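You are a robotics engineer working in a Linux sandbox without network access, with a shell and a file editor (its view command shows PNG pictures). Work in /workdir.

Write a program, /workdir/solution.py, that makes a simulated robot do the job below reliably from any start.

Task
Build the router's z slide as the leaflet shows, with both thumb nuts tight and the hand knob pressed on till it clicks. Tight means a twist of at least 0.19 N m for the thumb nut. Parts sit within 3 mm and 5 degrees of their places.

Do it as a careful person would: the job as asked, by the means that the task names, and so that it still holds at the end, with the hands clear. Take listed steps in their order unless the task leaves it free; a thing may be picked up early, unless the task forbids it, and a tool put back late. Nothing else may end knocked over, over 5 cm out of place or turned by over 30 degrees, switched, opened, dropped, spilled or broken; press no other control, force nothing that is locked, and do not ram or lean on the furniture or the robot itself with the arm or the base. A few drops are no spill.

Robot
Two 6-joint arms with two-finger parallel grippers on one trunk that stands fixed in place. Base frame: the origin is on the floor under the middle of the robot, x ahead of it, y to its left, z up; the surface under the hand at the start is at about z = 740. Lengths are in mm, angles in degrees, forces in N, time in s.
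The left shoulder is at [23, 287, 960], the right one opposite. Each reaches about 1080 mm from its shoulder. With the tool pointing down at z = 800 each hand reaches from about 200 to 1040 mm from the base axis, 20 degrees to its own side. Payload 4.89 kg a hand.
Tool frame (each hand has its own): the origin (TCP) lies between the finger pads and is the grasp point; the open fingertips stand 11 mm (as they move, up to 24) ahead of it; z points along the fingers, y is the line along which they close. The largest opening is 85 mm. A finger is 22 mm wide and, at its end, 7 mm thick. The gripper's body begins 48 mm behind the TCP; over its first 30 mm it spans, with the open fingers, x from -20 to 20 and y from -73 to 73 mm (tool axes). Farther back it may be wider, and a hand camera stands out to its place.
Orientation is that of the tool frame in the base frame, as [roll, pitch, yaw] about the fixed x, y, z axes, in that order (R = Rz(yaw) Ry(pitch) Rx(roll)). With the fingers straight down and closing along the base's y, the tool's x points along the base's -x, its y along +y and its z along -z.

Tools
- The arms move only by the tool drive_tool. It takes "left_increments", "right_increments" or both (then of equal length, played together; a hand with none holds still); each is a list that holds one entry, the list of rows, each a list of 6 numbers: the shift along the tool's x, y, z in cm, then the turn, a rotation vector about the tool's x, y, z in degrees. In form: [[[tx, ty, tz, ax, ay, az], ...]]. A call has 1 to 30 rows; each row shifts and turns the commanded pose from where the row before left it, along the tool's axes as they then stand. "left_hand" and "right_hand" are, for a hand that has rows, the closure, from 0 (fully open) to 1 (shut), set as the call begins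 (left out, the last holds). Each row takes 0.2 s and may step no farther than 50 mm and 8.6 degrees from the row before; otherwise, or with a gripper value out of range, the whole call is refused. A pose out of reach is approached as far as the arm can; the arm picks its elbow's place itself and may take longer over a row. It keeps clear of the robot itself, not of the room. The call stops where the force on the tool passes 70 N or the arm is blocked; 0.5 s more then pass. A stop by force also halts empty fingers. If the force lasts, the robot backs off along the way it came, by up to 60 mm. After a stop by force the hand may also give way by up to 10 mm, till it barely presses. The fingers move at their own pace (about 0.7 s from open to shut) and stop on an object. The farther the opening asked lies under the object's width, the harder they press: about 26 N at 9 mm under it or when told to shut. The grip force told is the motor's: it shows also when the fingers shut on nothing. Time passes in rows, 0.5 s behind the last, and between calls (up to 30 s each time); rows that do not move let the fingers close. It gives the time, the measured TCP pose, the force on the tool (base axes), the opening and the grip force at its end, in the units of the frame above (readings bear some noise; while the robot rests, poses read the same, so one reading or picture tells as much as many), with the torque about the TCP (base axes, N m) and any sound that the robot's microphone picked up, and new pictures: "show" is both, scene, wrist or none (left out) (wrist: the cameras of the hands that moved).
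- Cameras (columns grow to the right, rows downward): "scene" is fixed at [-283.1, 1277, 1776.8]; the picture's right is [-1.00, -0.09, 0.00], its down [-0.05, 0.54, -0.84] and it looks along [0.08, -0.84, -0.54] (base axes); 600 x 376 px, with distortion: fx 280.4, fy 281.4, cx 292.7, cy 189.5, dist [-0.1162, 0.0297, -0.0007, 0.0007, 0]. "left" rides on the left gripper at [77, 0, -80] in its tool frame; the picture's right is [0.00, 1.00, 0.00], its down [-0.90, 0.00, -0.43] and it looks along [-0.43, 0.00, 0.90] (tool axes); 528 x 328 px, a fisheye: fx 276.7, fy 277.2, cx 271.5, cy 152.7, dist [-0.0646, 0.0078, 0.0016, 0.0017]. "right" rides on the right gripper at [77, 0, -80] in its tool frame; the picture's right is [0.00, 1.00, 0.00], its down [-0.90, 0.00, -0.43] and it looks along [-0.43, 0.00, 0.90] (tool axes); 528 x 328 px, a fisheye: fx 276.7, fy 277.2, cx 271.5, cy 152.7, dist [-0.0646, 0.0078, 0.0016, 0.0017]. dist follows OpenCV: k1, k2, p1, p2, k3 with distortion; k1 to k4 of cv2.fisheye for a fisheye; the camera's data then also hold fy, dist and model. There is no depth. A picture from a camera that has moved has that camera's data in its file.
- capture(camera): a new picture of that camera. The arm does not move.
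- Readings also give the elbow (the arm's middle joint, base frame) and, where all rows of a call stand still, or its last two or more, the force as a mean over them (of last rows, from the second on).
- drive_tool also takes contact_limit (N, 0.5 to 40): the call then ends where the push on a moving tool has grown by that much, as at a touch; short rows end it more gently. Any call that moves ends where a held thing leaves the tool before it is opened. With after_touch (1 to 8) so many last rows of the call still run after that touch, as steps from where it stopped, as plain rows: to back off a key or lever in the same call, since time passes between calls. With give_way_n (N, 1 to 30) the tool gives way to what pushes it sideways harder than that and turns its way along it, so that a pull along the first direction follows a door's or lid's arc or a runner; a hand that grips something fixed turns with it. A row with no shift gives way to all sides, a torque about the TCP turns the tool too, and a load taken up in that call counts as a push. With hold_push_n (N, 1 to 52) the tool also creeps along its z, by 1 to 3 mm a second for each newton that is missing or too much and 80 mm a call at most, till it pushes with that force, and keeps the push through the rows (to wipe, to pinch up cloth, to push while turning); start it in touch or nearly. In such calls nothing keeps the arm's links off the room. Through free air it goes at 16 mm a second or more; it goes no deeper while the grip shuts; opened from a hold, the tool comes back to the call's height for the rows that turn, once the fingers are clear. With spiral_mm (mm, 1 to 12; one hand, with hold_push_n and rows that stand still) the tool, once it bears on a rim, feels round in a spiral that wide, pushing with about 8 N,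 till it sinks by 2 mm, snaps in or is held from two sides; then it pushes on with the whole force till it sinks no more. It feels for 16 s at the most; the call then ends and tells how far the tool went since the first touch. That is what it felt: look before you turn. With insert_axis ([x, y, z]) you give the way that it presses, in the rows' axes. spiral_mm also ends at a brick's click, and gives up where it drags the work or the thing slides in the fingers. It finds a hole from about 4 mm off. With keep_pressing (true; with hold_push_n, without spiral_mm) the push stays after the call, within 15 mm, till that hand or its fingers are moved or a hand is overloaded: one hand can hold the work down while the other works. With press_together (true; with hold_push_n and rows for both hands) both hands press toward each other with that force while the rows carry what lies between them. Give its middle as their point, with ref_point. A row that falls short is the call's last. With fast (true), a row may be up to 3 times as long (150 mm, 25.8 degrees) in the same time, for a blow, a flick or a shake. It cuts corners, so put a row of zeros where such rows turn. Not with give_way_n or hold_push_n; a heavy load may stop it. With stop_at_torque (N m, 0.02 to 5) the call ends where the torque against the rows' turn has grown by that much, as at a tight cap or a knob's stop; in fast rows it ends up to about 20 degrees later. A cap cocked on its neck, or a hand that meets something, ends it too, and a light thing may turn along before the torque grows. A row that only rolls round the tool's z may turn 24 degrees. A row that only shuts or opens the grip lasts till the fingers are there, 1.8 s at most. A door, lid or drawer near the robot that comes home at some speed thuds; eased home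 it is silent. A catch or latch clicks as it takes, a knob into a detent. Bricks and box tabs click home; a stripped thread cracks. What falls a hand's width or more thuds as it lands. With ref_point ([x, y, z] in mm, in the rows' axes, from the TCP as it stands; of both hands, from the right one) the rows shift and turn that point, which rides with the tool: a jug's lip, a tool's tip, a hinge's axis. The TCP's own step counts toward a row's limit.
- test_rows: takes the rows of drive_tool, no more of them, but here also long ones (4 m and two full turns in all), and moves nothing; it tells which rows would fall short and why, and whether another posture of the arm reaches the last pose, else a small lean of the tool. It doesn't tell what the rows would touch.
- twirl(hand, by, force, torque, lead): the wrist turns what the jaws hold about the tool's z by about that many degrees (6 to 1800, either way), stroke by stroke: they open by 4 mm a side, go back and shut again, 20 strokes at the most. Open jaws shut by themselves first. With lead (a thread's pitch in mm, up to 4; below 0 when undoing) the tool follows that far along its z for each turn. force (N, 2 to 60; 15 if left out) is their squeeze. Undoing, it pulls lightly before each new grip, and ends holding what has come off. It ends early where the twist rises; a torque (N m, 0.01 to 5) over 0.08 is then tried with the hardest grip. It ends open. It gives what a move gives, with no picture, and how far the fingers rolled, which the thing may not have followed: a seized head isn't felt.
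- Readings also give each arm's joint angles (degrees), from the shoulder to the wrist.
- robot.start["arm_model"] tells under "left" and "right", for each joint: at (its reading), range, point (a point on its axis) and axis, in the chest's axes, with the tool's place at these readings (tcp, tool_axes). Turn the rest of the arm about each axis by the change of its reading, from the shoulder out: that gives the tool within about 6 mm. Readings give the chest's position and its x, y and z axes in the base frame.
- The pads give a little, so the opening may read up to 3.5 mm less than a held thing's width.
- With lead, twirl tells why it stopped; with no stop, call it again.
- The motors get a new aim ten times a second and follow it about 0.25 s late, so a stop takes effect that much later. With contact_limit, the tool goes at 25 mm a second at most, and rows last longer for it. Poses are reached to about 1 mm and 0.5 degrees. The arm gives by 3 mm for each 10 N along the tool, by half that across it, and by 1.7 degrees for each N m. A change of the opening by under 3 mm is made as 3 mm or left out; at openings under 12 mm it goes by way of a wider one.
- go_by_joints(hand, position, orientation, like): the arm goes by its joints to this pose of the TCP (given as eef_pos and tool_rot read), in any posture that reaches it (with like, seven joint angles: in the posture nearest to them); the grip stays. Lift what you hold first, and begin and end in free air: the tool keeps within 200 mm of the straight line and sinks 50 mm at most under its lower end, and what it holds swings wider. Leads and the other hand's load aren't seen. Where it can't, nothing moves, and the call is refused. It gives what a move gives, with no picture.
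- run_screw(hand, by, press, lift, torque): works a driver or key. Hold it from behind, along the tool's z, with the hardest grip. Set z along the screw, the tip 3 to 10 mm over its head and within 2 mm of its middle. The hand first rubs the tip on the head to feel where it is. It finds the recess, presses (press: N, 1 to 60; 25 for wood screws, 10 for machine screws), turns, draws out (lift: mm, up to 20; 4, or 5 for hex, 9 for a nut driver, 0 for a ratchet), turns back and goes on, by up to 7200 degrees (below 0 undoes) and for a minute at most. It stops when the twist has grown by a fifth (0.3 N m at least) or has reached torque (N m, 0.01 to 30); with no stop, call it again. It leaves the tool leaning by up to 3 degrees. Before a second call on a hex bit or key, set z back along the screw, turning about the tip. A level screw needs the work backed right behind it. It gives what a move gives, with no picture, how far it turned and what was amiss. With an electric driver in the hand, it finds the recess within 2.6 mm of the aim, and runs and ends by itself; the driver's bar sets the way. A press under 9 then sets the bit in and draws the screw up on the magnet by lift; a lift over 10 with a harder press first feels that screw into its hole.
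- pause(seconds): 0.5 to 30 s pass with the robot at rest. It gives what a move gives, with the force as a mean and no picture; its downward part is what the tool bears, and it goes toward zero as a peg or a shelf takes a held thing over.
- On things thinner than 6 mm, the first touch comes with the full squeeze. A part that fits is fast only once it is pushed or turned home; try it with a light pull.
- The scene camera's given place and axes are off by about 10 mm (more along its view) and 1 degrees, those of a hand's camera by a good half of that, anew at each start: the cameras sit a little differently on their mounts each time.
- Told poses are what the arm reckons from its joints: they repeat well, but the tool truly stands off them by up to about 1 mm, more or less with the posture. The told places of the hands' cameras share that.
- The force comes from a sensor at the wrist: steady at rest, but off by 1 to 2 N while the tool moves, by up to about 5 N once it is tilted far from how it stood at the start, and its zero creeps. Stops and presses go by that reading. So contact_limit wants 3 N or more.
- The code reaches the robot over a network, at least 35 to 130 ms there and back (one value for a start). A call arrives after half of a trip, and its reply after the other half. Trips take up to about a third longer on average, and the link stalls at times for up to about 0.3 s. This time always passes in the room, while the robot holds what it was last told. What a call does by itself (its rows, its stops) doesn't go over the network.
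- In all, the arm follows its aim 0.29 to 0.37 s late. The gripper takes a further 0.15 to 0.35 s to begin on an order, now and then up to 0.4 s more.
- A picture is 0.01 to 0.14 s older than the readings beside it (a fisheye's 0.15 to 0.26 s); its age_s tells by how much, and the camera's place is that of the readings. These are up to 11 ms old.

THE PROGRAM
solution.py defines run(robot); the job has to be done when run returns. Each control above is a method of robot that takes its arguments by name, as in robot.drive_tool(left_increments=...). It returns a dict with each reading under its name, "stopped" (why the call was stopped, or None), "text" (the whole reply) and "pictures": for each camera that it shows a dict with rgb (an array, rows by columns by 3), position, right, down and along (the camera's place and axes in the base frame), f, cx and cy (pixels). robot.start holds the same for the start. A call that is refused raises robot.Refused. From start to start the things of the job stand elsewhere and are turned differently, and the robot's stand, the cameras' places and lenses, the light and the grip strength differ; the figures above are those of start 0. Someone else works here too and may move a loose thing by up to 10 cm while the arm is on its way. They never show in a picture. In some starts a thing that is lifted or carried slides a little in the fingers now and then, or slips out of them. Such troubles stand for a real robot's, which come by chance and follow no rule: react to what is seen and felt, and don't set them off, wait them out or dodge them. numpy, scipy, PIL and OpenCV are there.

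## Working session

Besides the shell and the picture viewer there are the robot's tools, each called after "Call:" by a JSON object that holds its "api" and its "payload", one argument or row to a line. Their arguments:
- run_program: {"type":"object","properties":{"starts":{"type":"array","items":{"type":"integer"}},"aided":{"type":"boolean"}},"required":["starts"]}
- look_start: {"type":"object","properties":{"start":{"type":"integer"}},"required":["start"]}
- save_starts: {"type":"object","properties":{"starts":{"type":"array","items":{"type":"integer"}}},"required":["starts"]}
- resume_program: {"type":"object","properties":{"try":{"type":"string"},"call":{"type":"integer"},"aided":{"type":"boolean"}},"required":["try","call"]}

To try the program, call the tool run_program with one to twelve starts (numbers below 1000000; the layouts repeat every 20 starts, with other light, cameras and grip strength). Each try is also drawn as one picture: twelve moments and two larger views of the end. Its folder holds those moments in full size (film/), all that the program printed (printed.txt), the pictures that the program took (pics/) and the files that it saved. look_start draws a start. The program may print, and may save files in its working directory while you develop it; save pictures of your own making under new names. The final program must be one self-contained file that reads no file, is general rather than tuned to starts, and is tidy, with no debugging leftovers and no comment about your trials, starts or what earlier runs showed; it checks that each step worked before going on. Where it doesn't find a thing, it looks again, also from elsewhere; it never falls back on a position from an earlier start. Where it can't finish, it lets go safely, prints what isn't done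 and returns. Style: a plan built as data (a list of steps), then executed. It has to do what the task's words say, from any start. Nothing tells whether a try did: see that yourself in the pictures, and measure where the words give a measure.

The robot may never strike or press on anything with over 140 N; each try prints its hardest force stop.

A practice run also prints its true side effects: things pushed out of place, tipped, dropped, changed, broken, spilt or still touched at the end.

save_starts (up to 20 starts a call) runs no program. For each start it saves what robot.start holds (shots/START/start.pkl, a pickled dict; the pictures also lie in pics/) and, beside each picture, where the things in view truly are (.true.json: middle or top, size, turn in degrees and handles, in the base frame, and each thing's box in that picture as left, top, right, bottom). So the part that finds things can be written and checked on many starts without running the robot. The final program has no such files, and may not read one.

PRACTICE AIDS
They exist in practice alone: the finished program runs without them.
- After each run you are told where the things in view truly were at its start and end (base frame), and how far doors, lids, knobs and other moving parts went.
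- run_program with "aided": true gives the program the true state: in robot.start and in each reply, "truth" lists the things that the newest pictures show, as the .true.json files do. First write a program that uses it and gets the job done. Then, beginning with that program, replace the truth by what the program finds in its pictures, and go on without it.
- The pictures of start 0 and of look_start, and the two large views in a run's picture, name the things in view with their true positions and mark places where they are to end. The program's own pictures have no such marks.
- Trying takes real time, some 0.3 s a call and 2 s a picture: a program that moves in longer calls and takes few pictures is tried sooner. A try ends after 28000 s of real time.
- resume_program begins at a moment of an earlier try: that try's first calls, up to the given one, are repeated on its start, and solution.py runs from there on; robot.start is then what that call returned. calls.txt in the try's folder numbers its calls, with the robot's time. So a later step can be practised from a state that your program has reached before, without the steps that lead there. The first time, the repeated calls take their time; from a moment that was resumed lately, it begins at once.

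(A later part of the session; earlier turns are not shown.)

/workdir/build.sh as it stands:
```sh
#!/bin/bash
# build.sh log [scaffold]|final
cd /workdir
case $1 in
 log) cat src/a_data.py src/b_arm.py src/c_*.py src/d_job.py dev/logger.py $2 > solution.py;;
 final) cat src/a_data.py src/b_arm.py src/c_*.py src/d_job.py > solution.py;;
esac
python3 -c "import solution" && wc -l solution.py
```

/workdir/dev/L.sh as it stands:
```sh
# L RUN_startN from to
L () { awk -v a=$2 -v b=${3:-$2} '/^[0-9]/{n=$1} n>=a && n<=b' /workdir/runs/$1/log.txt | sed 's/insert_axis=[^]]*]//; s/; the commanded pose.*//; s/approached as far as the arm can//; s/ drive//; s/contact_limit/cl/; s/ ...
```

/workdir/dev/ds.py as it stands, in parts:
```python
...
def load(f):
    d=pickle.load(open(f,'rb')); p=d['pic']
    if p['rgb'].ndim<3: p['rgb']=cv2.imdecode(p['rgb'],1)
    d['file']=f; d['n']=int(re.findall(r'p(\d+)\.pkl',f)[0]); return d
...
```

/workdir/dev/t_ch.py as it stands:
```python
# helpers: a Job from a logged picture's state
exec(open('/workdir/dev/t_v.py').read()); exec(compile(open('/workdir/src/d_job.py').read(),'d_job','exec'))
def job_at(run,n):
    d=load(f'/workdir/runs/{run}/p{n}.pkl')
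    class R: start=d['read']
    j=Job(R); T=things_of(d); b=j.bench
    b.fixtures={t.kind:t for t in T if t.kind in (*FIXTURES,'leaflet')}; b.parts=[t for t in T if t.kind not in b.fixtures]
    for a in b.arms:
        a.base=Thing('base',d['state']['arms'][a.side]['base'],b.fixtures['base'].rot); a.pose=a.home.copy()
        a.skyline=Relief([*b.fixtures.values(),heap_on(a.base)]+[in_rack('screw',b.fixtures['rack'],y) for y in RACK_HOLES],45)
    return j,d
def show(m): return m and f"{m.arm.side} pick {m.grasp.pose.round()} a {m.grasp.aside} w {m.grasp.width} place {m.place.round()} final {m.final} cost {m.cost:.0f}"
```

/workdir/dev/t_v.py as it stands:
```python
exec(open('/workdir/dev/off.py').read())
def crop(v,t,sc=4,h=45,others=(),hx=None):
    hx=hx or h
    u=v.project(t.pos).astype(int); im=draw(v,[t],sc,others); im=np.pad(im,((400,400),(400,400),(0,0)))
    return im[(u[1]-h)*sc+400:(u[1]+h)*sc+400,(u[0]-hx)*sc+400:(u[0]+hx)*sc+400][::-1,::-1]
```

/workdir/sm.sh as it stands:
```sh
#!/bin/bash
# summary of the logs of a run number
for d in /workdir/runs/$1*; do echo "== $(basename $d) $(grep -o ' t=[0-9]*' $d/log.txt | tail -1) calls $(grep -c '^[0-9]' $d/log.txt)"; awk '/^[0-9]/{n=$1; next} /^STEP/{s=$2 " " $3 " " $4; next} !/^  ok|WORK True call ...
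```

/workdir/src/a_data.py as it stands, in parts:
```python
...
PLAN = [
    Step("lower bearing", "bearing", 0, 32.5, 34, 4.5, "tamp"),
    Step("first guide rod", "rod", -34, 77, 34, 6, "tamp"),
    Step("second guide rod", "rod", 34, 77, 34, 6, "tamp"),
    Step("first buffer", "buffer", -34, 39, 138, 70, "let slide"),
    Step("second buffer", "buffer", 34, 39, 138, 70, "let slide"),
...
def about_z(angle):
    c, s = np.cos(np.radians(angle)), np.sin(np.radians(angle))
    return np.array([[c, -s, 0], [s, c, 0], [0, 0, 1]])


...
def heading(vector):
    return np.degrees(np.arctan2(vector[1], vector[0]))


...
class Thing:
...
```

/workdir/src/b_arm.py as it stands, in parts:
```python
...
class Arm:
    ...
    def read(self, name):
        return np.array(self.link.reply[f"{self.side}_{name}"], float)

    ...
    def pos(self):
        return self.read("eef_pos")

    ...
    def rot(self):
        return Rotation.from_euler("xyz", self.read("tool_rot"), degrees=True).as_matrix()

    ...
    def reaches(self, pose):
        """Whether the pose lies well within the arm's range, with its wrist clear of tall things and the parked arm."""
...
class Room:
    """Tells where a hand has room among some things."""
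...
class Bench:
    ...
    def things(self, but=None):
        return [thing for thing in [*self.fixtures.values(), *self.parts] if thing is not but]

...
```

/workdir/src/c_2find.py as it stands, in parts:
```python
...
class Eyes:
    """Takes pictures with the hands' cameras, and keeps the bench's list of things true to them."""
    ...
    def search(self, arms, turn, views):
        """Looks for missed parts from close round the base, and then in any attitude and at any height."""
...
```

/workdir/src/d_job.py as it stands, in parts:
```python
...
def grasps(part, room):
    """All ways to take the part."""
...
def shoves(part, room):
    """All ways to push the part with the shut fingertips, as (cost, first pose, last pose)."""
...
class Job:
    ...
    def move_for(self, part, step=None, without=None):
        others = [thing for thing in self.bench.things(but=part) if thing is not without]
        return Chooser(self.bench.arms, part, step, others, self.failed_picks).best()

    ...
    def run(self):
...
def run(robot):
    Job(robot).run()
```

```bash
cd /workdir; cat src/b_arm.py; grep -n "leaflet" src/*.py; cat dev/s_drop2.py
```

```text
# ---------------------------------------------------------------- the arms

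STILL = [[0.0] * 6]


def tip_ahead(opening):
    """How far the fingertips stand ahead of the TCP."""
    return np.sqrt(57.5 ** 2 - (opening / 2 - 5.5) ** 2) - 33.6


@lru_cache(maxsize=64)
def hand_cloud(opening):
    """Points on the fingers, gripper body, wrist, cable box and camera, in the tool frame."""
    tip, pad = tip_ahead(opening), opening / 2
    cuts = [(tip, 11, pad, pad + 6.5), (tip - 6, 8, pad, pad + 12.5), (tip - 35, 14, pad, pad + 15),
            (tip - 39, 14, pad, pad + 30), (tip - 48, 19.5, pad, pad + 37), (tip - 59, 19.5, pad, pad + 44), (-48, 20, 0, 73)]
    points = []
    for z, half_x, inner, outer in cuts:
        outer = min(outer, 73)
        xs = np.linspace(-half_x, half_x, int(half_x / 1.5) + 2)
        ys = np.linspace(inner, outer, int((outer - inner) / 3) + 2)
        points += [(x, side * y, z) for x, y, side in product(xs, ys, (-1, 1))]
    for z, radius in ((-92, 26), (-94, 32), (-96, 39), (-168, 48), (-195, 70)):
        points += list(outline(disc(2 * radius, z, z), 48)[:48])
    points += product(np.linspace(-57, -24, 10), np.linspace(-18, 18, 10), (-81, -123))
    for along, y, back in product(np.linspace(-42, 16, 13), np.linspace(-21, 21, 9), (4, 28)):
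        points.append(CAMERA_AT + along * np.array([0.9, 0, 0.43]) + back * np.array([0.43, 0, -0.9]) + [0, y, 0])
    return np.array(points)


def between(start, end, step, turn=8.0):
    """Poses that lead from start (left out) to end in small steps."""
    change = end - start
    count = max(np.linalg.norm(change[:3]) / step, np.linalg.norm(change[3:]) / turn, 1)
    return list(np.linspace(start, end, int(np.ceil(count)) + 1)[1:])


class Link:
    """Passes calls on to the robot, and keeps its newest readings and what it has heard."""

    def __init__(self, robot):
        self.robot, self.reply, self.heard = robot, robot.start, ""

    def call(self, control, **arguments):
        try:
            self.reply = getattr(self.robot, control)(**arguments)
        except self.robot.Refused as refusal:
            raise Mishap(f"a call was refused: {refusal}") from refusal
        self.heard += " ".join(line for line in self.reply["text"].splitlines() if "heard" in line)
        return self.reply


class Arm:
    """One arm. It keeps track of the pose that the robot has been commanded to."""

    def __init__(self, link, side):
        self.link, self.side = link, side
        self.sign = 1 if side == "left" else -1
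        self.home = np.array([420.0, 470 * self.sign, 1020, 0, 0])
        self.mount = np.zeros(6)
        self.skyline = Relief([], 0)
        self.base = None
        self.held = None
        self.take_measured_pose()

    def read(self, name):
        return np.array(self.link.reply[f"{self.side}_{name}"], float)

    @property
    def pos(self):
        return self.read("eef_pos")

    @property
    def rot(self):
        return Rotation.from_euler("xyz", self.read("tool_rot"), degrees=True).as_matrix()

    @property
    def opening(self):
        return float(self.read("grip_width"))

    @property
    def is_home(self):
        return np.abs(self.pose - self.home).max() < 5

    @property
    def fingers(self):
        pad, tip = self.opening / 2, tip_ahead(self.opening)
        return [Thing("finger", np.array([0, side * pad, tip]), about_z(90 - 90 * side)).carried_by(self.pos, self.rot)
                for side in (1, -1)]

    def take_measured_pose(self):
        self.aim_pos, self.aim_rot, self.readings = self.pos, self.rot, 1
        yaw = heading(self.aim_rot[:, 1]) - 90
        shoulder, *_, wrist = self.read("joint angles")
        yaw += 360 * np.round((self.sign * (wrist - shoulder) - yaw) / 360)
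        ahead = self.aim_rot[:, 2] @ about_z(yaw)
        self.pose = np.r_[self.aim_pos, yaw, np.degrees(np.arctan2(ahead[0], -ahead[2]))]

    def blend_measured_pose(self):
        """Averages out the error in what the commanded pose is thought to be."""
        self.readings = min(self.readings + 1, 5)
        turn = Rotation.from_matrix(self.aim_rot.T @ self.rot).as_rotvec() / self.readings
        self.aim_pos = self.aim_pos + (self.pos - self.aim_pos) / self.readings
        self.aim_rot = self.aim_rot @ Rotation.from_rotvec(turn).as_matrix()

    def reaches(self, pose):
        """Whether the pose lies well within the arm's range, with its wrist clear of tall things and the parked arm."""
        axes, shoulder = tool_axes(*pose[3:]), np.array([60, 420 * self.sign, 960])
        wrist = pose[:3] - 242 * axes[:, 2] - shoulder
        radius = np.hypot(*wrist[:2])
        if radius < 280 or wrist[0] < 170 or np.hypot(max(wrist[0] - 360, 0), wrist[1] + 890 * self.sign) < 240:
            return False
        swing = heading(wrist) + self.sign * np.degrees(np.arcsin(134 / radius))
        outward, across, _ = about_z(swing).T
        link = np.cross(axes[:, 2], across)
        if np.linalg.norm(link) < 0.45:
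            return False
        link /= np.linalg.norm(link)
        end = wrist - 100 * link
        joints = np.array([wrist, end, end + 70 * self.sign * across, end + 140 * self.sign * across]) + shoulder
        return (np.hypot(end @ outward, end[2]) < 808 and axes[:, 0] @ link < 0.97 and abs(pose[3] - swing) < 170
                and (joints[:, 2] > np.maximum(self.skyline.under(joints) + 50, TABLE + 110)).all())

    def follows(self, path):
        """Whether the path keeps low, and the arm reaches all along it. Where it stands, it does."""
        away = np.abs(path - self.pose).max(1) > 15
        return path[:, 2].max() < max(self.pose[2] + 1, TABLE + 440) and all(map(self.reaches, path[away][::-1]))

    def drive(self, rows, opening=None, **options):
        options[f"{self.side}_increments"] = [rows]
        if opening is not None:
            options[f"{self.side}_hand"] = float(np.clip(1 - opening / 85, 0, 1))
        return self.link.call("drive_tool", **options)

    def set_opening(self, opening):
        for _ in range(3):
            if not self.drive(STILL, opening)["stopped"]:
                break
            self.take_measured_pose()

    def move(self, *poses, step=35.0, free=True, **options):
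        """Goes through the poses. Returns False where a contact_limit ended the move."""
        path = [self.pose]
        for pose in poses:
            path += between(path[-1], pose, step)
        while len(path) > 1:
            leg, path = path[1:29], path[28:]
            rows, pos, rot = [], self.aim_pos, self.aim_rot
            for pose in leg:
                axes = tool_axes(*pose[3:])
                turn = Rotation.from_matrix(rot.T @ axes).as_rotvec(degrees=True)
                rows.append(np.r_[(pose[:3] - pos) @ rot / 10, turn].tolist())
                pos, rot = pose[:3], axes
            reply = self.drive(rows + STILL, **options)
            if reply["stopped"] and "as much as was asked" in reply["stopped"]:
                self.rest_on_line(leg[-1])
                return False
            if reply["stopped"] or "out of reach" in reply["text"]:
                self.take_measured_pose()
                raise Mishap((reply["stopped"] or "a pose was out of reach").split(";")[0])
            self.pose, self.aim_pos, self.aim_rot = leg[-1], pos, rot
        if free:
            self.blend_measured_pose()
        return True

    def rest_on_line(self, goal):
        """After a touch the commanded pose lies on the way to the goal, as far as the tool got."""
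        way = goal - self.pose
        share = (self.pos - self.pose[:3]) @ way[:3] / max(way[:3] @ way[:3], 1e-6)
        self.pose = self.pose + np.clip(share, -0.2, 1) * way
        self.aim_pos, self.aim_rot = self.pose[:3], tool_axes(*self.pose[3:])

    def feel_down(self, z, limit=6.0, step=1.5):
        """Sinks to the height z. Returns False if something is met before."""
        return self.move(raised(self.pose, z - self.pose[2]), step=step, free=False, contact_limit=limit)

    def rise(self, by, **options):
        self.move(raised(self.pose, by), step=15, free=False, **options)

    def look(self):
        return View(self.link.robot.capture(camera=self.side)["pictures"][self.side], self)


# ---------------------------------------------------------------- room to move

class Relief:
    """How high things stand over each millimetre of the table, grown sideways by a margin."""

    CORNER, SIZE = np.array([100, -800]), np.array([1300, 1700])

    def __init__(self, things, margin):
        self.map = np.full(self.SIZE, TABLE, np.float32)
        hulls = [hull for thing in things for hull in thing.hulls]
        for hull in sorted(hulls, key=lambda points: points[:, 2].max()):
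            corners = cv2.convexHull(np.round((hull[:, :2] - self.CORNER)[:, ::-1] * 16).astype(np.int32))
            top = float(hull[:, 2].max())
            cv2.fillConvexPoly(self.map, corners, top, shift=4)
            if margin:
                cv2.polylines(self.map, [corners], True, top, 2 * margin, shift=4)

    def under(self, points):
        cells = np.clip(np.round(points[..., :2] - self.CORNER).astype(int), 0, self.SIZE - 1)
        return self.map[cells[..., 0], cells[..., 1]]

    def floor(self, pose, cloud):
        """The height down to which the TCP can sink at this pose before the cloud touches."""
        points = cloud @ tool_axes(*pose[3:]).T
        return float((self.under(points[:, :2] + pose[:2]) - points[:, 2]).max())


class Room:
    """Tells where a hand has room among some things."""

    def __init__(self, things):
        self.reliefs = {margin: Relief(things, margin) for margin in (1, 2, 3, 5, 8, 14)}

    def floor(self, pose, cloud, margin=2):
        return self.reliefs[margin].floor(pose, cloud) + 1

    def clearance(self, pose, cloud):
        """The widest margin that the hand keeps when it comes straight down to the pose."""
        best = 0
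        for margin in (1, 2, 3, 5, 8):
            if self.floor(pose, cloud, margin) > pose[2] + 0.1:
                break
            best = margin
        return best

    def route(self, arm, start, goal, cloud, cruise=0):
        """A short and low way from right over the start to right over the goal, or None."""
        vias = [goal + [x, y, 0, 0, 0] for x, y in product((-220, -90, 0, 70), (-200, -110, 0, 110, 200))]
        for margin, least in ((14, cruise), (14, 0), (8, 0)):
            paths = [self.path_through([start, goal], cloud, margin, least)]
            if not arm.follows(paths[0]) or arm.held and paths[0][:, 2].max() > max(start[2], goal[2]) + 25:
                paths += [self.path_through([start, via, goal], cloud, margin, least) for via in vias]
            for path in sorted(paths, key=lambda path: 12 * len(path) + 4 * path[:, 2].max() + 2 * path[:, 2].mean()):
                if arm.follows(path):
                    return path
        return None

    def path_through(self, stops, cloud, margin, least):
        """Level steps through the stops, lifted over what stands in the way, without dips."""
        path = np.array([stops[0]] + [pose for a, b in zip(stops, stops[1:])
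                                      for pose in between(a, np.r_[b[:2], a[2], b[3:]], 12, 5)])
        heights = ndimage.maximum_filter1d([max(self.floor(pose, cloud, margin) + margin, least) for pose in path], 3)
        heights[[0, -1]] = np.maximum(heights[[0, -1]], [stops[0][2], stops[-1][2]])
        path[:, 2] = np.minimum(np.maximum.accumulate(heights), np.maximum.accumulate(heights[::-1])[::-1])
        return path


class Bench:
    """The two arms, what is known to stand on the table, and the ways among it."""

    def __init__(self, robot):
        self.link = Link(robot)
        self.arms = [Arm(self.link, "left"), Arm(self.link, "right")]
        self.fixtures, self.parts, self.unsure = {}, [], []

    @property
    def loose_parts(self):
        return [part for part in self.parts if not part.fitted]

    def things(self, but=None):
        return [thing for thing in [*self.fixtures.values(), *self.parts] if thing is not but]

    def other(self, arm):
        return self.arms[arm is self.arms[0]]

    def room_for(self, arm):
        other = self.other(arm)
        busy = [Thing("hand", other.pos, other.rot), other.held.carried_by(other.pos, other.rot)] if other.held else []
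        return Room(self.things() + self.unsure + busy)

    def travel(self, arm, goal, opening=None):
        """Takes the hand, and what it holds, over everything to the goal. An idle other arm makes room."""
        if not self.other(arm).held:
            self.park(self.other(arm))
        self.go(arm, goal, opening)

    def way(self, arm, goal, opening=None):
        cloud = np.vstack([hand_cloud(arm.opening), arm.held.points if arm.held else hand_cloud(opening or arm.opening)])
        cruise = 0 if arm.held else min(max(arm.pose[2], goal[2]), TABLE + 190)
        return self.room_for(arm).route(arm, arm.pose, goal, cloud, cruise)

    def go(self, arm, goal, opening=None):
        path = self.way(arm, goal, opening)
        if path is None:
            raise Mishap("no way was found for the hand")
        if path[0, 2] > arm.pose[2] + 1:
            arm.rise(path[0, 2] - arm.pose[2])
        arm.move(*(path[1:] if arm.held else [*path[1:-1:2], path[-1]]), opening=opening)
        if arm.pose[2] > goal[2] + 0.5:
            arm.move(goal, step=12)

    def park(self, arm):
        if not arm.is_home:
            self.go(arm, arm.home)

src/a_data.py:1:"""Builds the router's z slide as its leaflet shows.
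src/a_data.py:82:    "leaflet": [block(193 - 0.7 * z, 420, z, z + 12, x=96 + 0.2 * z) for z in range(0, 265, 12)],
src/c_1view.py:7:           "base": WOOD, "rack": WOOD, "board": WOOD, "leaflet": LIGHT}
src/c_1view.py:277:def clear_of_leaflet(points, known):
src/c_1view.py:278:    """Which of the points lie before the leaflet or well beside it."""
src/c_1view.py:281:        if thing.kind == "leaflet":
src/c_1view.py:297:        self.open = clear_of_leaflet(np.dstack([self.grid, self.ground]), known)
src/c_1view.py:350:        if thing.kind == "leaflet":
src/c_1view.py:362:        if thing.kind == "leaflet":
src/c_1view.py:416:        on_table &= clear_of_leaflet(grid, known)
src/c_2find.py:31:        solids = SHAPES[other.kind][:1 if other.kind == "board" else None] * (other.kind != "leaflet")
src/c_2find.py:216:            raise Mishap("the base, the rack, the pegboard and the leaflet were not all found")
src/c_2find.py:229:        for kind in (*FIXTURES, "leaflet"):
src/c_2find.py:233:                yaws = range(-39, 40, 3) if kind == "leaflet" else range(-88, 90, 4)
src/c_2find.py:237:                if known and kind != "leaflet":


def _main(job):
    """Practice only: lets go of parts on purpose near the end of the carry, to try the recovery."""
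    rng = np.random.default_rng(int(job.robot.start['left_eef_pos'][0] * 10) + _SEED); done = set(); old = Bench.travel
    def travel(s, arm, goal, opening=None):
        step = globals().get('_step')
        if arm.held and step and step[0] not in done and step[1] in _KINDS and sys._getframe(1).f_code.co_name == 'put_in':
            done.add(step[0])
            if rng.random() < _P:
                if not s.other(arm).held: s.park(s.other(arm))
                path = s.way(arm, goal); far = np.linalg.norm((path - goal)[:, :2], axis=1); want = rng.uniform(0, 1) ** 1.7 * _FAR
                k = max(int(np.argmax(far <= want + 1e-6)), 1)
                share = np.clip((far[k - 1] - want) / max(far[k - 1] - far[k], 1e-6), 0, 1)
                arm.rise(max(path[0, 2] - arm.pose[2], 0.1)); arm.move(*path[1:k], path[k - 1] + share * (path[k] - path[k - 1]))
                arm.set_opening(arm.opening + 12); print('  DROP', arm.held.carried_by(arm.pos, arm.rot).pos.round(), f'off {want:.0f}')
                raise Mishap('dropped on purpose')
        return old(s, arm, goal, opening)
    import sys
    Bench.travel = travel
    Job.run(job)
```

```bash
cd /workdir; sed -n 270,440p src/c_1view.py; cat dev/logger.py
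```

```text
TILT_WHEN_LYING = {"bush": 83, "screw": 94.5}
RACK_HOLES = (-55, 0, 55)

# merit: how well the thing's edges and colours agree with the pictures, from 0 to 1.
Sighting = namedtuple("Sighting", "merit thing")


def clear_of_leaflet(points, known):
    """Which of the points lie before the leaflet or well beside it."""
    clear = np.ones(points.shape[:-1], bool)
    for thing in known:
        if thing.kind == "leaflet":
            local = (points - thing.pos) @ thing.rot
            clear &= (local[..., 0] < 8) | (np.abs(local[..., 1]) > 230)
    return clear


class Map:
    """What a set of views shows over a rectangle of the table, at any height."""

    def __init__(self, views, known, middle, half, cell):
        self.views, self.cell = views, cell
        steps = [np.arange(-extent, extent + 0.1, cell) + centre for centre, extent in zip(middle, half)]
        self.grid = np.stack(np.meshgrid(*steps, indexing="ij"), -1)
        relief = Relief([thing for thing in known if thing.kind in FIXTURES or thing.fitted], 0)
        relief.map = cv2.morphologyEx(relief.map, cv2.MORPH_OPEN, np.ones((25, 25)))
        self.ground = relief.under(self.grid)
        self.open = clear_of_leaflet(np.dstack([self.grid, self.ground]), known)
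        self.weights = [np.float32(250 / np.linalg.norm(np.dstack([self.grid, self.ground]) - view.eye, axis=2)) ** 3
                        for view in views]
        self.pixels = {}
        self.layers = [view.known_layer(known) for view in views]

    def explain(self, thing):
        """Takes one more thing as known."""
        for view, (tops, explained) in zip(self.views, self.layers):
            more_tops, more_explained = view.known_layer([thing])
            np.maximum(tops, more_tops, out=tops)
            explained |= more_explained

    def pixels_at(self, height):
        """For each view, the pixel that shows each cell at this height. The last few heights are kept."""
        if height not in self.pixels:
            points = np.dstack([self.grid, self.ground + height])
            self.pixels = dict(list(self.pixels.items())[-4:])
            self.pixels[height] = [np.ravel_multi_index(view.index(points), view.blind.shape).astype(np.int32)
                                   for view in self.views]
        return self.pixels[height]

    def share(self, colours, height):
        """How many of the views show one of the colours at each cell, this high over the ground."""
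        height = 2 * self.cell * round(height / 2 / self.cell)
        votes = total = 0
        for view, (tops, explained), index, weight in zip(self.views, self.layers, self.pixels_at(height), self.weights):
            match = view.classes & colours > 0
            weight = weight * (~view.blind.take(index) & (tops.take(index) < self.ground + height + 10))
            votes = votes + weight * (match & ~explained).take(index)
            total = total + weight * np.where(match & explained, np.float32(0.3), np.float32(1)).take(index)
        return votes / (total + 0.04)

    def table_top(self):
        """The corners of the blue table top, as far as the map goes."""
        blue = cv2.erode((self.share(BLUE_TABLE, 0) > 0.7).astype(np.uint8), np.ones((7, 7)))
        return cv2.convexHull(self.grid[blue > 0].astype(np.float32))[:, 0]

    def distances(self, hulls, size):
        """How far each cell of a square lies from the hulls, which are told from its middle."""
        image = np.ones((2 * size + 1, 2 * size + 1), np.uint8)
        for hull in hulls:
            corners = cv2.convexHull(np.round((hull[:, 1::-1] / self.cell + size) * 16).astype(np.int32))
            cv2.fillConvexPoly(image, corners, 0, shift=4)
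        return cv2.distanceTransform(image, cv2.DIST_L2, 3) * self.cell

    def template(self, thing):
        """The heights at which a thing is widest, and a kernel of where its colour is and is not."""
        hulls = thing.hulls
        levels = max(hulls, key=lambda hull: np.ptp(hull[:, 0]) * np.ptp(hull[:, 1]))[:, 2]
        heights = (levels.min(), levels.max()) if thing.tilt % 180 < 1 else (levels.mean(),)
        if thing.kind in FIXTURES or thing.is_standing_shaft or not thing.is_round and thing.tilt > 45:
            heights = (levels.max(),)
        if thing.kind == "leaflet":
            heights, hulls = (6,), [thing.at(outline(block(16, 420, 0, 0, x=12)))]
        size = int((max(np.abs(hull[:, :2]).max() for hull in hulls) + 12) / self.cell)
        offsets = (np.moveaxis(np.indices((2 * size + 1,) * 2), 0, -1) - size) * self.cell
        away = self.distances(hulls, size)
        inside, around = away == 0, (away > 1.5) & (away < 8)
        if thing.kind == "bearing" and thing.tilt < 45:
            radius = np.linalg.norm(offsets, axis=2)
            heights, inside, around = heights[1:], np.abs(radius - 7.5) < 1.6, (radius < 3.5) | (np.abs(radius - 13) < 2)
        if thing.kind == "base":
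            from_block = self.distances(hulls[1:2], size)
            inside, around = inside & (from_block > 8), around | (from_block == 0)
        if thing.kind == "leaflet":
            around = (away > 4) & (away < 20) & (offsets @ thing.rot[:2, 0] < 20)
        return heights, (inside / inside.sum() - around / around.sum()).astype(np.float32)

    def scores(self, stances, within):
        """How well a thing in each stance would explain the colours, at each cell within a polygon."""
        allowed = np.zeros(self.ground.shape, np.uint8)
        cv2.fillConvexPoly(allowed, np.round((within - self.grid[0, 0])[:, ::-1] / self.cell).astype(np.int32), 1)
        shares, scores = {}, np.zeros((len(stances), *allowed.shape), np.float32)
        for stance, layer in zip(stances, scores):
            heights, kernel = self.template(stance)
            key = tuple(np.round(heights))
            if key not in shares:
                shares[key] = np.min([self.share(COLOURS[stance.kind], height) for height in key], 0)
            layer += (allowed & self.open) * cv2.filter2D(shares[key], -1, kernel, borderType=cv2.BORDER_REPLICATE)
        return scores

    def placed(self, stance, scores):
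        """The best of the scores, and the stance moved to its cell."""
        cell = np.unravel_index(scores.argmax(), scores.shape)
        return float(scores[cell]), Thing(stance.kind, stance.pos + np.r_[self.grid[cell], self.ground[cell]], stance.rot)

    def best(self, stances, within):
        scores = self.scores(stances, within)
        return max(map(self.placed, stances, scores), key=lambda found: found[0])

    def candidates(self, stances, within, count, least=0.3):
        """The likeliest places of a thing; for each, its likeliest stances there."""
        scores = self.scores(stances, within)
        for _ in range(count):
            score, thing = self.placed(stances[0], scores.max(0))
            if score < least:
                return
            distance = np.linalg.norm(self.grid - thing.pos[:2], axis=2)
            near, best = distance < 20, {}
            for stance, layer in zip(stances, scores):
                found = self.placed(stance, layer * near)
                turn = heading(stance.rot[:, 2]) % 360 // 180 if 45 < stance.tilt < 135 else 0
                key = round(stance.tilt), round(stance.pos[2]), turn
                best[key] = max(best.get(key, found), found, key=lambda entry: entry[0])
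            yield [thing for other, thing in sorted(best.values(), key=lambda entry: -entry[0])[:7] if other > 0.4 * score]
            scores[:, distance < max(np.ptp(thing.points[:, :2], axis=0).max() / 2, 16)] = 0


class Volume:
    """How much the views speak for a kind of part being at each point over the table."""

    CELL, SIZE = 3, (200, 280, 66)

    def __init__(self, views, known, table, kind):
        self.kind, self.relief = kind, Relief(known, 5)
        self.corner = np.r_[next(thing for thing in known if thing.kind == "base").pos[:2] - [300, 420], TABLE]
        grid = self.corner + self.CELL * np.moveaxis(np.indices((*self.SIZE[:2], 1))[..., 0], 0, -1)
        on_table = cv2.fillConvexPoly(np.zeros(self.SIZE[:2], np.uint8), np.int32((table - self.corner[:2])[:, ::-1] / self.CELL), 1) > 0
        on_table &= clear_of_leaflet(grid, known)
        colours, mirrored = COLOURS[kind] | BRASS * (kind == "screw"), WOOD * (COLOURS[kind] == STEEL)
        votes, total = np.zeros((2, *self.SIZE), np.float32)
        for view in views:
            tops, explained = view.known_layer(known)
            tops[view.blind] = np.inf
            backed = np.zeros_like(explained)
            backed[view.index(grid[on_table])] = True
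            telling = (view.classes & colours > 0) & ndimage.binary_closing(backed, iterations=4) & ~explained
            says = np.where(view.classes & (colours | mirrored) > 0, telling, -1)
            for level in range(self.SIZE[2]):
                points = grid + [0, 0, self.CELL * level]
                index = view.index(points)
                weight = (tops[index] < points[..., 2] + 10) * (250 / np.linalg.norm(points - view.eye, axis=2)) ** 2
                votes[..., level] += weight * says[index]
                total[..., level] += weight
        self.evidence = np.pad((on_table[..., None] * votes / (total + 1))[1:-1, 1:-1, 1:-1], 1, constant_values=-1)

    def at(self, points):
        cells = np.clip(np.round((points - self.corner) / self.CELL).astype(int), 0, np.array(self.SIZE) - 1)
        return self.evidence[cells[..., 0], cells[..., 1], cells[..., 2]]

    def guesses(self, count):
        """The likeliest poses of the part, in any attitude: many are drawn, and the best are varied further."""
        chance = np.random.default_rng(0)


class _Log:
    def __init__(s, robot):
        s._r = robot; s.start = robot.start; s.Refused = robot.Refused; s._f = open('log.txt', 'w'); s._n = 0; s._truth = None
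    def __getattr__(s, name):
        def call(**kw):
            import pickle, sys
            r = getattr(s._r, name)(**kw); s._n += 1; s._truth = r.get('truth') or s._truth
            side = 'left' if 'left_increments' in kw or kw.get('hand') == 'left' or kw.get('camera') == 'left' else 'right'
            a = {k: v for k, v in kw.items() if not k.endswith('increments') and k not in ('hand', 'camera') and v is not None}
            if side + '_increments' in kw:
                rows = np.array(kw[side + '_increments'][0]); a['d'] = (rows[:, :3].sum(0) * 10).round(1).tolist(); a['n'] = len(rows)
            x = [x for x in r['text'].split('\n') if not x.startswith(('left_', 'right_', 'chest', 'clock')) and 'joints allow' not in x]
            x = ' '.join(x).replace("the force on the tool changed by as much as was asked; the commanded pose now lies on the row's line, as far along as the tool got", 'TOUCH')
            g = lambda k: r.get(side + '_' + k)
            aa = ' '.join(f"{k.replace(side + '_', '')}={round(v, 2) if isinstance(v, float) else v}" for k, v in a.items())
            stack = []; f = sys._getframe(1)
            while f: stack.append(f.f_code.co_name); f = f.f_back
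            stack = [n for n in stack if not n.startswith('<')]
            for c, p in r.get('pictures', {}).items():
                job = globals().get('_job'); arm = job and job.bench.arms[c == 'right']
                st = job and dict(held=arm.held and (arm.held.kind, arm.held.pos, arm.held.rot), mount=arm.mount, base=arm.base and (arm.base.pos, arm.base.rot), things=[(t.kind, t.pos, t.rot, t.fitted) for t in job.bench.things()], step=globals().get('_step'), arms={a.side: dict(pos=a.pos, rot=a.rot, opening=a.opening, held=a.held and (a.held.kind, a.held.pos, a.held.rot), base=a.base and a.base.pos) for a in job.bench.arms})
                p = dict(p, rgb=cv2.imencode('.png', p['rgb'])[1])
                pickle.dump(dict(pic=p, side=c, truth=r.get('truth'), state=st, by=stack[1:9], read={k: v for k, v in (arm.link.reply if arm else r).items() if k not in ('pictures', 'text', 'truth', 'arm_model')}), open(f'p{s._n}.pkl', 'wb'))
            tr = ''
            if r.get('truth') and g('eef_pos'):
                t = min(r['truth'], key=lambda t: np.linalg.norm(np.array(t['centre']) - g('eef_pos') + [0, 0, 24]))
                if np.linalg.norm(np.array(t['centre']) - g('eef_pos')) < 90: tr = f" [{t['name'].split()[-1]} {[int(v) for v in t['centre']]} {t.get('yaw', 0):.0f}/{t.get('tilt')}]"
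            if name == 'capture': s._f.write(f"{s._n} {side[0]} PIC {' '.join(stack[1:4])}\n")
            else: s._f.write(f"{s._n} {side[0]} {name[:5]} {aa} -> t={r.get('clock')} p={g('eef_pos')} r={g('tool_rot')} f={g('wrist_force')} w={g('grip_width')} g={g('grasp_force')}{tr} {x}\n".replace(', ', ','))
            s._f.flush()
            return r
        return call


def _spy(log):
    names = {'ball bearing': 'bearing', 'guide rod': 'rod', 'rubber buffer': 'buffer', 'flanged bush': 'bush', 'lead screw': 'screw', 'top bridge': 'bridge', 'thumb nut': 'nut', 'hand knob': 'knob'}
    def err(t):
        if t is None: return 'None'
        L = [x for x in log._truth or [] if names.get(x['name'], x['name']) == t.kind]
        s = f"{t.kind} {t.pos.round(1)} T{t.tilt:.0f}"
        if not L: return s
        x = min(L, key=lambda x: np.linalg.norm(x['centre'] - t.pos))
        return s + f"/{x['tilt']} err {(t.pos - x['centre']).round(1)}"
    def wrap(cls, name, after, before=None):
        old = getattr(cls, name)
        def new(*a, **k):
            b = before(*a, **k) if before else None
            r = old(*a, **k); m = after(r, b, *a, **k)
            if m: print('  ' + m)
            return r
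        setattr(cls, name, new)
    oldfit = fit_edges; last = {}
    def fit(*a, **k):
        last['q'] = r = oldfit(*a, **k); return r
    globals()['fit_edges'] = fit
    oldbest = best_of
    def best(*a):
        last['m'] = r = oldbest(*a); return r
    globals()['best_of'] = best
    def step(s, st): globals()['_step'] = tuple(st); print('STEP', st.name)
    wrap(Job, 'do', lambda *a: '', step)
    wrap(Eyes, 'calibrate', lambda r, b, s, arm: f"ok CAL {arm.side} {arm.mount.round(1)} base {arm.base.pos.round(1)} q {last['q'][1]:.2f}")
    wrap(Eyes, 'sort_out', lambda r, b, s, v: f"ok SURVEY {len(s.bench.parts)} parts: " + ' '.join(f"{p.kind}{p.pos.round().astype(int).tolist()}T{p.tilt:.0f}".replace(' ', '') for p in s.bench.parts if not p.fitted) + ' doubt ' + ' '.join(p.kind for p in s.doubtful) + (f"\n  MISSING {15 - len(s.bench.parts)}" if len(s.bench.parts) != 15 else ''))
    wrap(Eyes, 'examine', lambda r, b, s, lead: f"{'ok ' if r.merit > .45 else ''}EXAM {r.merit:.2f} {err(r.thing)}")
    wrap(Eyes, 'confirm', lambda r, b, s, arm, part: f"ok CONF q {last['q'][1]:.2f} shift {(part.pos - b).round(1)} {err(part)}", lambda s, arm, part: part.pos.copy())
    wrap(Eyes, 'check_held', lambda r, b, s, arm: f"{'ok ' if np.linalg.norm(arm.held.pos - b) < 1.6 else ''}HELD {(arm.held.pos - b).round(1)} m {last['m'].merit:.2f} {err(arm.held.carried_by(arm.pos, arm.rot))}", lambda s, arm: arm.held.pos.copy())
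    wrap(Eyes, 'over_seat', lambda r, b, s, st: f"{'ok ' if r else ''}SEAT {last['m'].merit:.2f} dz {last['m'].thing and round(last['m'].thing.pos[2] - TABLE - st.seat, 1)} {err(r)}", lambda *a: last.update(m=Sighting(0, None)))
    wrap(Chooser, 'best', lambda m, b, s: f"{'ok ' if m.final else ''}MOVE {m.arm.side} pick {m.grasp.pose.round().astype(int)} a {m.grasp.aside} w {m.grasp.width} place {m.place.round().astype(int)} cost {m.cost:.0f}" if m else 'NO MOVE')
    wrap(Job, 'shove', lambda r, b, s, part: f"SHOVE {part.kind} calls {log._n - b}", lambda s, part: log._n)
    wrap(Job, 'press', lambda r, b, s, arm, part, f, **k: f"{'ok ' if abs(r) < 1.8 else ''}PRESS {part.kind} {r:.1f}")
    oldw = Job.work_in
    def work(arm, lowest, enough):
        n = log._n; r = oldw(arm, lowest, enough); n = log._n - n
        print(f"  {'ok ' if n < 2 else ''}WORK {r} calls {n} left {arm.pose[2] - enough:.1f}"); return r
    Job.work_in = staticmethod(work)


def run(robot):
    import builtins, traceback
    log = _Log(robot); old = builtins.print
    def both(*a, **k):
        old(*a, file=log._f); log._f.flush()
    globals()['print'] = both
    np.set_printoptions(suppress=True, precision=1, linewidth=200)
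    try:
        _spy(log)
        globals()['_job'] = Job(log); globals().get('_main', Job.run)(_job)
    except Exception:
        both(traceback.format_exc()); old(traceback.format_exc()[-150:])
    finally:
        log._f.close()
```

```bash
cd /workdir; cat > /tmp/s.py <<'E'


def _main(job):
    old = Eyes.survey
    def survey(s, extra=()):
        if s.surveys >= 3: raise RuntimeError('enough')
        return old(s, extra)
    Eyes.survey = survey
    Job.run(job)
E
./build.sh log /tmp/s.py
```

```text
2075 solution.py
```

Call:
{"api": "run_program", "payload": {
  "starts": [145],
  "aided": true
}}

```text
start 145: the program ran to its end; ended at 1732 s after 597 calls; force stops 0; side effects: none; picture: runs/041_start145/film.png
truly, at the start (base frame, mm): ball bearing middle [730.0, -160.0, 760.0], turned -90.0 degrees; guide rod middle [795.0, 270.0, 809.0], turned -90.0 degrees; flanged bush middle [632.0, -165.0, 750.0], turned -108.0 degrees; ball bearing middle [778.0, -192.0, 752.0], turned -99.0 degrees; guide rod middle [795.0, 160.0, 809.0], turned -90.0 degrees; rubber buffer middle [706.0, -345.0, 745.0], turned 102.0 degrees; flanged bush middle [838.0, -75.0, 757.0], turned -135.0 degrees; carriage middle [597.0, 193.0, 754.0], turned -82.0 degrees; lead screw middle [795.0, 215.0, 816.0], turned -90.0 degrees; top bridge middle [616.0, 22.0, 747.0], turned 179.0 degrees; spacer middle [613.0, -132.0, 745.0], turned 70.0 degrees; thumb nut middle [674.0, 112.0, 748.0], turned 11.0 degrees; thumb nut middle [539.0, -72.0, 748.0], turned -86.0 degrees; hand knob middle [709.0, 176.0, 750.0], turned -32.0 degrees
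truly, at the end (base frame, mm): guide rod middle [745.0, 34.0, 817.0], turned -22.0 degrees; flanged bush middle [745.0, 34.0, 803.0], turned 83.0 degrees; ball bearing middle [745.0, 0.0, 878.0], turned -97.0 degrees; guide rod middle [745.0, -34.0, 817.0], turned -159.0 degrees; flanged bush middle [745.0, -34.0, 803.0], turned -67.0 degrees; carriage middle [745.0, 0.0, 798.0], turned -90.0 degrees; lead screw middle [745.0, 0.0, 837.0], turned -90.0 degrees; top bridge middle [745.0, 0.0, 873.0], turned 90.0 degrees; spacer middle [745.0, 0.0, 887.0], turned 138.0 degrees; thumb nut middle [745.0, -62.0, 887.0], turned -91.0 degrees; thumb nut middle [745.0, 62.0, 887.0], turned -53.0 degrees; hand knob middle [745.0, 0.0, 902.0], turned -100.0 degrees; flat box right lid wing middle [618.0, 664.0, 741.0], turned to 0.0 degrees (shut 90.0, open 0.0); flat box lid flap middle [720.0, 570.0, 741.0], turned to 0.0 degrees (shut 90.0, open 0.0)
truly, parts that move: flat box right lid wing turns from 90 (shut) to 0 (open) degrees: 0 at the start, 0 to 0 on the way, 0 at the end; flat box lid flap turns from 90 (shut) to 0 (open) degrees: 0 at the start, 0 to 0 on the way, 0 at the end; flat box right back ear turns from 90 (shut) to 0 (open) degrees: 0 at the start, 0 to 0 on the way, 0 at the end; flat box lid turns from 90 (shut) to 0 (open) degrees: 0 at the start, 0 to 0 on the way, 0 at the end
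```

```bash
cd /workdir; ./sm.sh 041 | cut -c1-200 | head -40; ls runs/041_start145/p*.pkl | sed 's/.*\/p//;s/.pkl//' | sort -n | tr '\n' ' ' | cut -c1-400; echo; python3 - <<'E'
import json,glob
for s in (5,1,2,0):
  for f in glob.glob(f'shots/{s}/pics/*scene*.true.json')+glob.glob(f'shots/{s}/*scene*.true.json'):
    T=json.load(open(f)); print(s,[t['name'] for t in (T if isinstance(T,list) else T['things'])])
E
```

```text
== 041_start145  t=1732 calls 597
68 [lower bearing ] HELD [ 0.5 0.1 -1.7] m 0.55 bearing [744.7 0. 793.5] T2/2 err [-0.3 0. 0.5]
232 [carriage ] HELD [-1.2 -0.5 1.8] m 0.57 carriage [743.6 -0.2 904.1] T0/0 err [-0.4 0.8 -0.9]
293 [second bush ] MOVE right pick [ 646 -192 764 -63 -56] a 0 w 22.0 place [544 160 790 0 27] cost 15
333 HELD [-1.8 0.1 0.6] m 0.56 bush [744.9 36.5 908.8] T1/0 err [-0.1 0.5 -0.2]
483 [first thumb nut] PRESS nut 1.9
597 [hand knob ] The z slide is built.
3 6 9 11 13 15 18 21 24 28 30 32 34 37 40 43 46 49 52 55 65 66 79 84 86 88 91 99 100 113 116 118 120 123 132 133 146 152 155 157 160 168 169 178 181 184 187 190 199 200 208 213 216 219 222 230 231 240 245 248 251 254 262 263 278 281 284 287 290 293 296 311 314 317 323 331 332 346 350 352 354 357 364 365 379 382 385 388 391 399 400 413 417 420 423 427 435 436 448 452 455 457 460 468 469 488 491 494

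5 ['ball bearing', 'guide rod', 'rubber buffer', 'flanged bush', 'ball bearing', 'guide rod', 'rubber buffer', 'flanged bush', 'carriage', 'lead screw', 'top bridge', 'spacer', 'thumb nut', 'thumb nut', 'hand knob']
1 ['ball bearing', 'guide rod', 'rubber buffer', 'flanged bush', 'ball bearing', 'guide rod', 'rubber buffer', 'flanged bush', 'carriage', 'lead screw', 'top bridge', 'spacer', 'thumb nut', 'thumb nut', 'hand knob', 'slide leaflet']
2 ['ball bearing', 'guide rod', 'rubber buffer', 'flanged bush', 'ball bearing', 'guide rod', 'rubber buffer', 'flanged bush', 'carriage', 'lead screw', 'top bridge', 'spacer', 'thumb nut', 'thumb nut', 'hand knob']
0 ['ball bearing', 'guide rod', 'rubber buffer', 'flanged bush', 'ball bearing', 'guide rod', 'rubber buffer', 'flanged bush', 'carriage', 'lead screw', 'top bridge', 'spacer', 'thumb nut', 'thumb nut', 'hand knob']
```

```bash
cd /workdir; python3 - <<'E'
import json,glob
for s in range(20):
  for f in glob.glob(f'shots/{s}/pics/*.true.json')+glob.glob(f'shots/{s}/*.true.json'):
    T=json.load(open(f)); T=T if isinstance(T,list) else T['things']
    L=[t for t in T if 'slide leaflet' in t['name']]
    if L: print(s,{k:v for k,v in L[0].items() if k not in('name','box')}); break
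E
cd dev; cat > /tmp/t1.py <<'E'
exec(open('/workdir/dev/t_ch.py').read())
j,d=job_at('041_start145',113)
b=j.bench
for t in b.things(): print(t.kind,t.pos.round(1),round(heading(t.rot[:,0])),t.fitted)
leaf=b.fixtures['leaflet']
rod=Thing('rod',np.array([939,51,745.]),about_z(-173+0)@np.array([[1,0,0],[0,0,-1],[0,1,0.]]))
print('rod axis',rod.rot[:,2], 'in leaflet frame',(rod.pos-leaf.pos)@leaf.rot)
b.parts=[p for p in b.parts if p.kind!='rod']+[rod]
room=Room(b.things(but=rod))
print(len(list(grasps(rod,room))))
print(show(j.move_for(rod,PLAN[2])))
S=sorted(shoves(rod,room),key=lambda s:s[0]); print(len(S))
for s in S[:10]: print(s,[a.reaches(s[1]) for a in b.arms])
E
OMP_NUM_THREADS=1 python3 /tmp/t1.py
```

```text
1 {'centre': [859.0, -8.0, 873.0], 'size': [420.0, 193.0, 265.0], 'yaw': -80.0, 'tilt': 0, 'foot_top_z': [740.0, 1005.0]}
4 {'centre': [942.0, 70.0, 873.0], 'size': [420.0, 193.0, 265.0], 'yaw': -93.0, 'tilt': 0, 'foot_top_z': [740.0, 1005.0]}
6 {'centre': [858.0, 195.0, 873.0], 'size': [420.0, 193.0, 265.0], 'yaw': -92.0, 'tilt': 0, 'foot_top_z': [740.0, 1005.0]}
14 {'centre': [952.0, 215.0, 873.0], 'size': [420.0, 193.0, 265.0], 'yaw': -77.0, 'tilt': 0, 'foot_top_z': [740.0, 1005.0]}
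base [744.5   0.5 740. ] 0 False
board [ 759.3 -214.6  740. ] 0 False
rack [794.5 216.2 740. ] 0 False
leaflet [940.5  80.5 740. ] 6 False
screw [794.1 216.1 816. ] 0 False
rod [794.4 271.  809. ] 0 False
carriage [596.1 194.2 754. ] 98 False
bridge [615.9  23.2 747. ] -1 False
knob [708.5 177.6 750. ] 0 False
bush [837.8 -75.  757.5] 0 False
bush [ 631.1 -163.8  749.8] -63 False
nut [538.6 -71.3 747.5] 0 False
nut [673.4 113.  747.5] 0 False
bearing [ 777.5 -191.4  751.5] 0 False
spacer [ 612.8 -131.3  745. ] 0 False
buffer [ 705.5 -343.8  745. ] 0 False
buffer [884.8 -74.7 745. ] 0 False
bearing [744.7   0.1 772.5] 90 True
rod [744.2 -33.1 817. ] 90 False
rod axis [-0.12  0.99  0.  ] in leaflet frame [ -4.56 -29.2    5.  ]
0
None
0
```

```bash
cd /workdir; cat > dev/bufs.py <<'E'
import re,glob,sys
rows=[]
for run in sorted(sum((glob.glob(f'runs/{p}_start*') for p in sys.argv[1:]),[])):
    try: L=open(run+'/log.txt').read().split('\n')
    except: continue
    step=None; slips=[]; picks=[]; cur=None
    for l in L:
        if l.startswith('STEP'): step=l[5:]
        m=re.match(r'(\d+) ([lr]) drive (.*?)-> t=([\d.]+) p=\[(.*?)\].* w=([\d.]+) g=([\d.]+)',l)
        if not m: continue
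        if step and 'buffer' in step:
            h=re.search(r'hand=([\d.]+)',m[3])
            if h and 'n=1' in m[3] and float(h[1])>.75 and cur is None: cur=dict(n=m[1],w=float(m[6]),g=float(m[7]),t=float(m[4]),gs=[],side=m[2],slip=None); picks.append(cur); continue
            if cur and m[2]==cur['side']:
                if 'left the tool' in l: cur['slip']=(m[1],round(float(m[4])-cur['t'],1),m[5]); cur=None
                elif h and float(h[1])<.75: cur=None
                else: cur['gs'].append(float(m[7]))
        if 'left the tool' in l and step and 'buffer' not in step: slips.append(step.split()[-1])
    print(run[5:],'other:',slips,' | '.join(f"w{p['w']} g{p['g']} min{min(p['gs'] or [0])}"+(f" SLIP@{p['slip'][1]}s" if p['slip'] else '') for p in picks))
E
python3 dev/bufs.py 034 035 036 037 038 | cut -c1-220
```

```text
034_start94 other: [] w18.4 g5.0 min4.7 | w18.4 g3.9 min5.0
034_start95 other: ['rod'] 
034_start96 other: [] w17.6 g4.0 min3.9 | w18.0 g4.4 min4.1
034_start97 other: [] w17.7 g3.9 min3.7 | w17.7 g5.6 min5.6
034_start98 other: [] w18.0 g4.2 min4.1 | w20.3 g9.9 min7.7 | w18.0 g4.4 min4.2
034_start99 other: [] w18.4 g4.4 min4.0 | w17.9 g4.7 min4.1
035_start95 other: [] w17.2 g6.1 min5.5
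036_start98 other: [] 
037_start100 other: ['knob'] w18.5 g4.6 min4.3 | w18.8 g3.3 min3.1
037_start101 other: [] w18.0 g4.6 min4.1 | w18.0 g3.6 min3.0
037_start102 other: [] w18.0 g4.1 min4.2 | w18.0 g3.7 min3.3
037_start103 other: [] w18.0 g4.5 min4.4 | w17.6 g5.3 min4.9
037_start104 other: [] w17.7 g5.0 min4.4 | w17.1 g5.4 min5.3
037_start105 other: ['rod'] w17.7 g5.4 min5.1 SLIP@40.2s | w17.7 g5.0 min4.2
037_start106 other: [] w18.0 g5.8 min4.8 | w26.0 g1.1 min4.6
037_start107 other: [] w18.1 g3.9 min3.5 | w18.1 g4.0 min3.2
037_start108 other: [] w18.0 g5.3 min5.1 | w18.4 g6.5 min4.2
037_start109 other: ['bush'] w17.6 g4.6 min3.9 | w18.0 g4.4 min3.8
038_start110 other: [] w18.0 g4.7 min4.2 | w18.0 g4.7 min4.3
038_start111 other: [] w18.1 g5.3 min5.1 | w18.1 g3.5 min4.0
038_start112 other: [] w18.4 g4.3 min3.6 | w18.4 g4.1 min4.7 SLIP@3.8s | w17.9 g3.0 min3.2 SLIP@3.4s | w17.9 g5.0 min4.8
038_start113 other: ['bush'] w18.1 g3.7 min3.5 | w18.1 g5.9 min5.0
038_start114 other: ['rod'] w18.3 g4.4 min4.3 | w17.6 g4.6 min3.8
038_start115 other: [] w17.9 g3.4 min3.7 | w17.9 g4.6 min4.3
038_start116 other: [] w16.8 g0.0 min3.8 | w17.9 g4.4 min3.9
038_start117 other: [] w18.4 g4.7 min3.4 | w14.8 g19.6 min12.0
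038_start118 other: ['rod'] w18.0 g5.8 min5.2 | w17.6 g4.8 min5.0
038_start119 other: [] w18.4 g3.8 min4.1 | w17.7 g4.9 min4.8
```

```bash
cd /workdir; python3 dev/bufs.py 02? 030 031 032 033 | grep SLIP | cut -c1-220; echo; for s in 141 148; do cat runs/040_start$s/printed.txt; done; source dev/L.sh; grep -n "left the tool" runs/038_start112/log.txt | cut -c1-260
```

```text
021_start1 other: ['carriage', 'nut', 'knob'] w19.9 g0.0 min0 SLIP@0.9s | w18.4 g4.3 min3.5 | w18.0 g3.6 min3.0
022_start33 other: [] w17.9 g4.6 min4.1 | w17.9 g4.3 min3.6 | w17.9 g4.2 min3.1 | w17.9 g4.8 min4.4 SLIP@36.6s | w20.0 g9.5 min8.6 | w20.0 g9.7 min9.4 | w19.6 g9.0 min7.3
022_start34 other: [] w17.5 g5.3 min4.5 SLIP@21.3s | w17.5 g5.0 min4.4 | w18.0 g4.4 min4.1
022_start35 other: ['bridge'] w18.1 g3.3 min2.9 | w18.1 g4.2 min4.5 SLIP@3.8s | w18.1 g4.7 min4.2
022_start37 other: [] w17.6 g3.6 min3.2 | w16.8 g7.7 min0 SLIP@1.3s | w18.1 g3.7 min3.4
022_start39 other: [] w17.2 g9.1 min0 SLIP@1.3s | w18.0 g4.5 min4.4 | w18.0 g4.5 min4.1
024_start46 other: [] w18.5 g4.5 min4.0 | w18.5 g3.3 min3.0 SLIP@33.9s | w17.6 g3.8 min3.3 | w18.5 g3.8 min3.3
024_start56 other: [] w17.7 g4.4 min4.0 | w8.3 g8.0 min0.1 | w16.0 g0.4 min0 SLIP@0.5s | w17.7 g5.0 min4.5 | w18.0 g4.4 min3.8
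025_start60 other: [] w18.4 g4.7 min3.9 | w18.4 g5.1 min4.2 SLIP@7.9s
025_start66 other: [] w18.5 g4.2 min4.4 | w24.1 g0.0 min0 SLIP@0.6s
029_start74 other: ['nut'] w17.9 g3.6 min3.5 | w17.9 g2.7 min2.7 SLIP@2.9s | w18.4 g2.8 min2.6
032_start83 other: [] w18.7 g5.4 min4.9 | w16.7 g13.6 min0 SLIP@1.0s | w17.6 g5.1 min4.7 | w17.6 g4.6 min4.4 | w17.6 g4.8 min4.2 | w18.0 g4.4 min4.3
033_start90 other: ['rod', 'bush', 'spacer'] w18.0 g4.2 min4.4 | w17.6 g5.2 min6.4 SLIP@7.2s | w17.6 g5.7 min0.0 | w18.7 g0.0 min3.5
033_start91 other: [] w18.0 g5.6 min4.8 | w18.4 g2.6 min0 SLIP@1.4s | w18.0 g4.6 min4.2

first buffer: stopped in row 14 (right hand): the held thing left the tool
second buffer: stopped in row 17 (right hand): the held thing left the tool
The z slide is built.
first buffer: stopped in row 15 (right hand): the held thing left the tool
second buffer: stopped in row 2 (left hand): the held thing left the tool
Putting back: the jaws do not hold the buffer
second bush: stopped in row 10 (left hand): the held thing left the tool
The z slide is built.
239:198 l drive d=[184.2,-17.3,-138.0] n=20 -> t=451.9 p=[666.1,-14.2,865.7] r=[179.8,0.1,132.0] f=[0.4,-1.3,0.2] w=16.3 g=0.0 [rod [595,-34,817] -166/0] stopped in row 12 (left hand): the held thing left the tool; the commanded pose is now the measured one
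240:second buffer: stopped in row 12 (left hand): the held thing left the tool
295:248 l drive d=[144.9,-31.4,-103.0] n=15 -> t=552.0 p=[656.9,-52.3,882.9] r=[179.9,0.1,118.3] f=[0.4,-0.8,0.5] w=16.8 g=0.1 stopped in row 6 (left hand): the held thing left the tool; the commanded pose is now the measured one
296:second buffer: stopped in row 6 (left hand): the held thing left the tool
```

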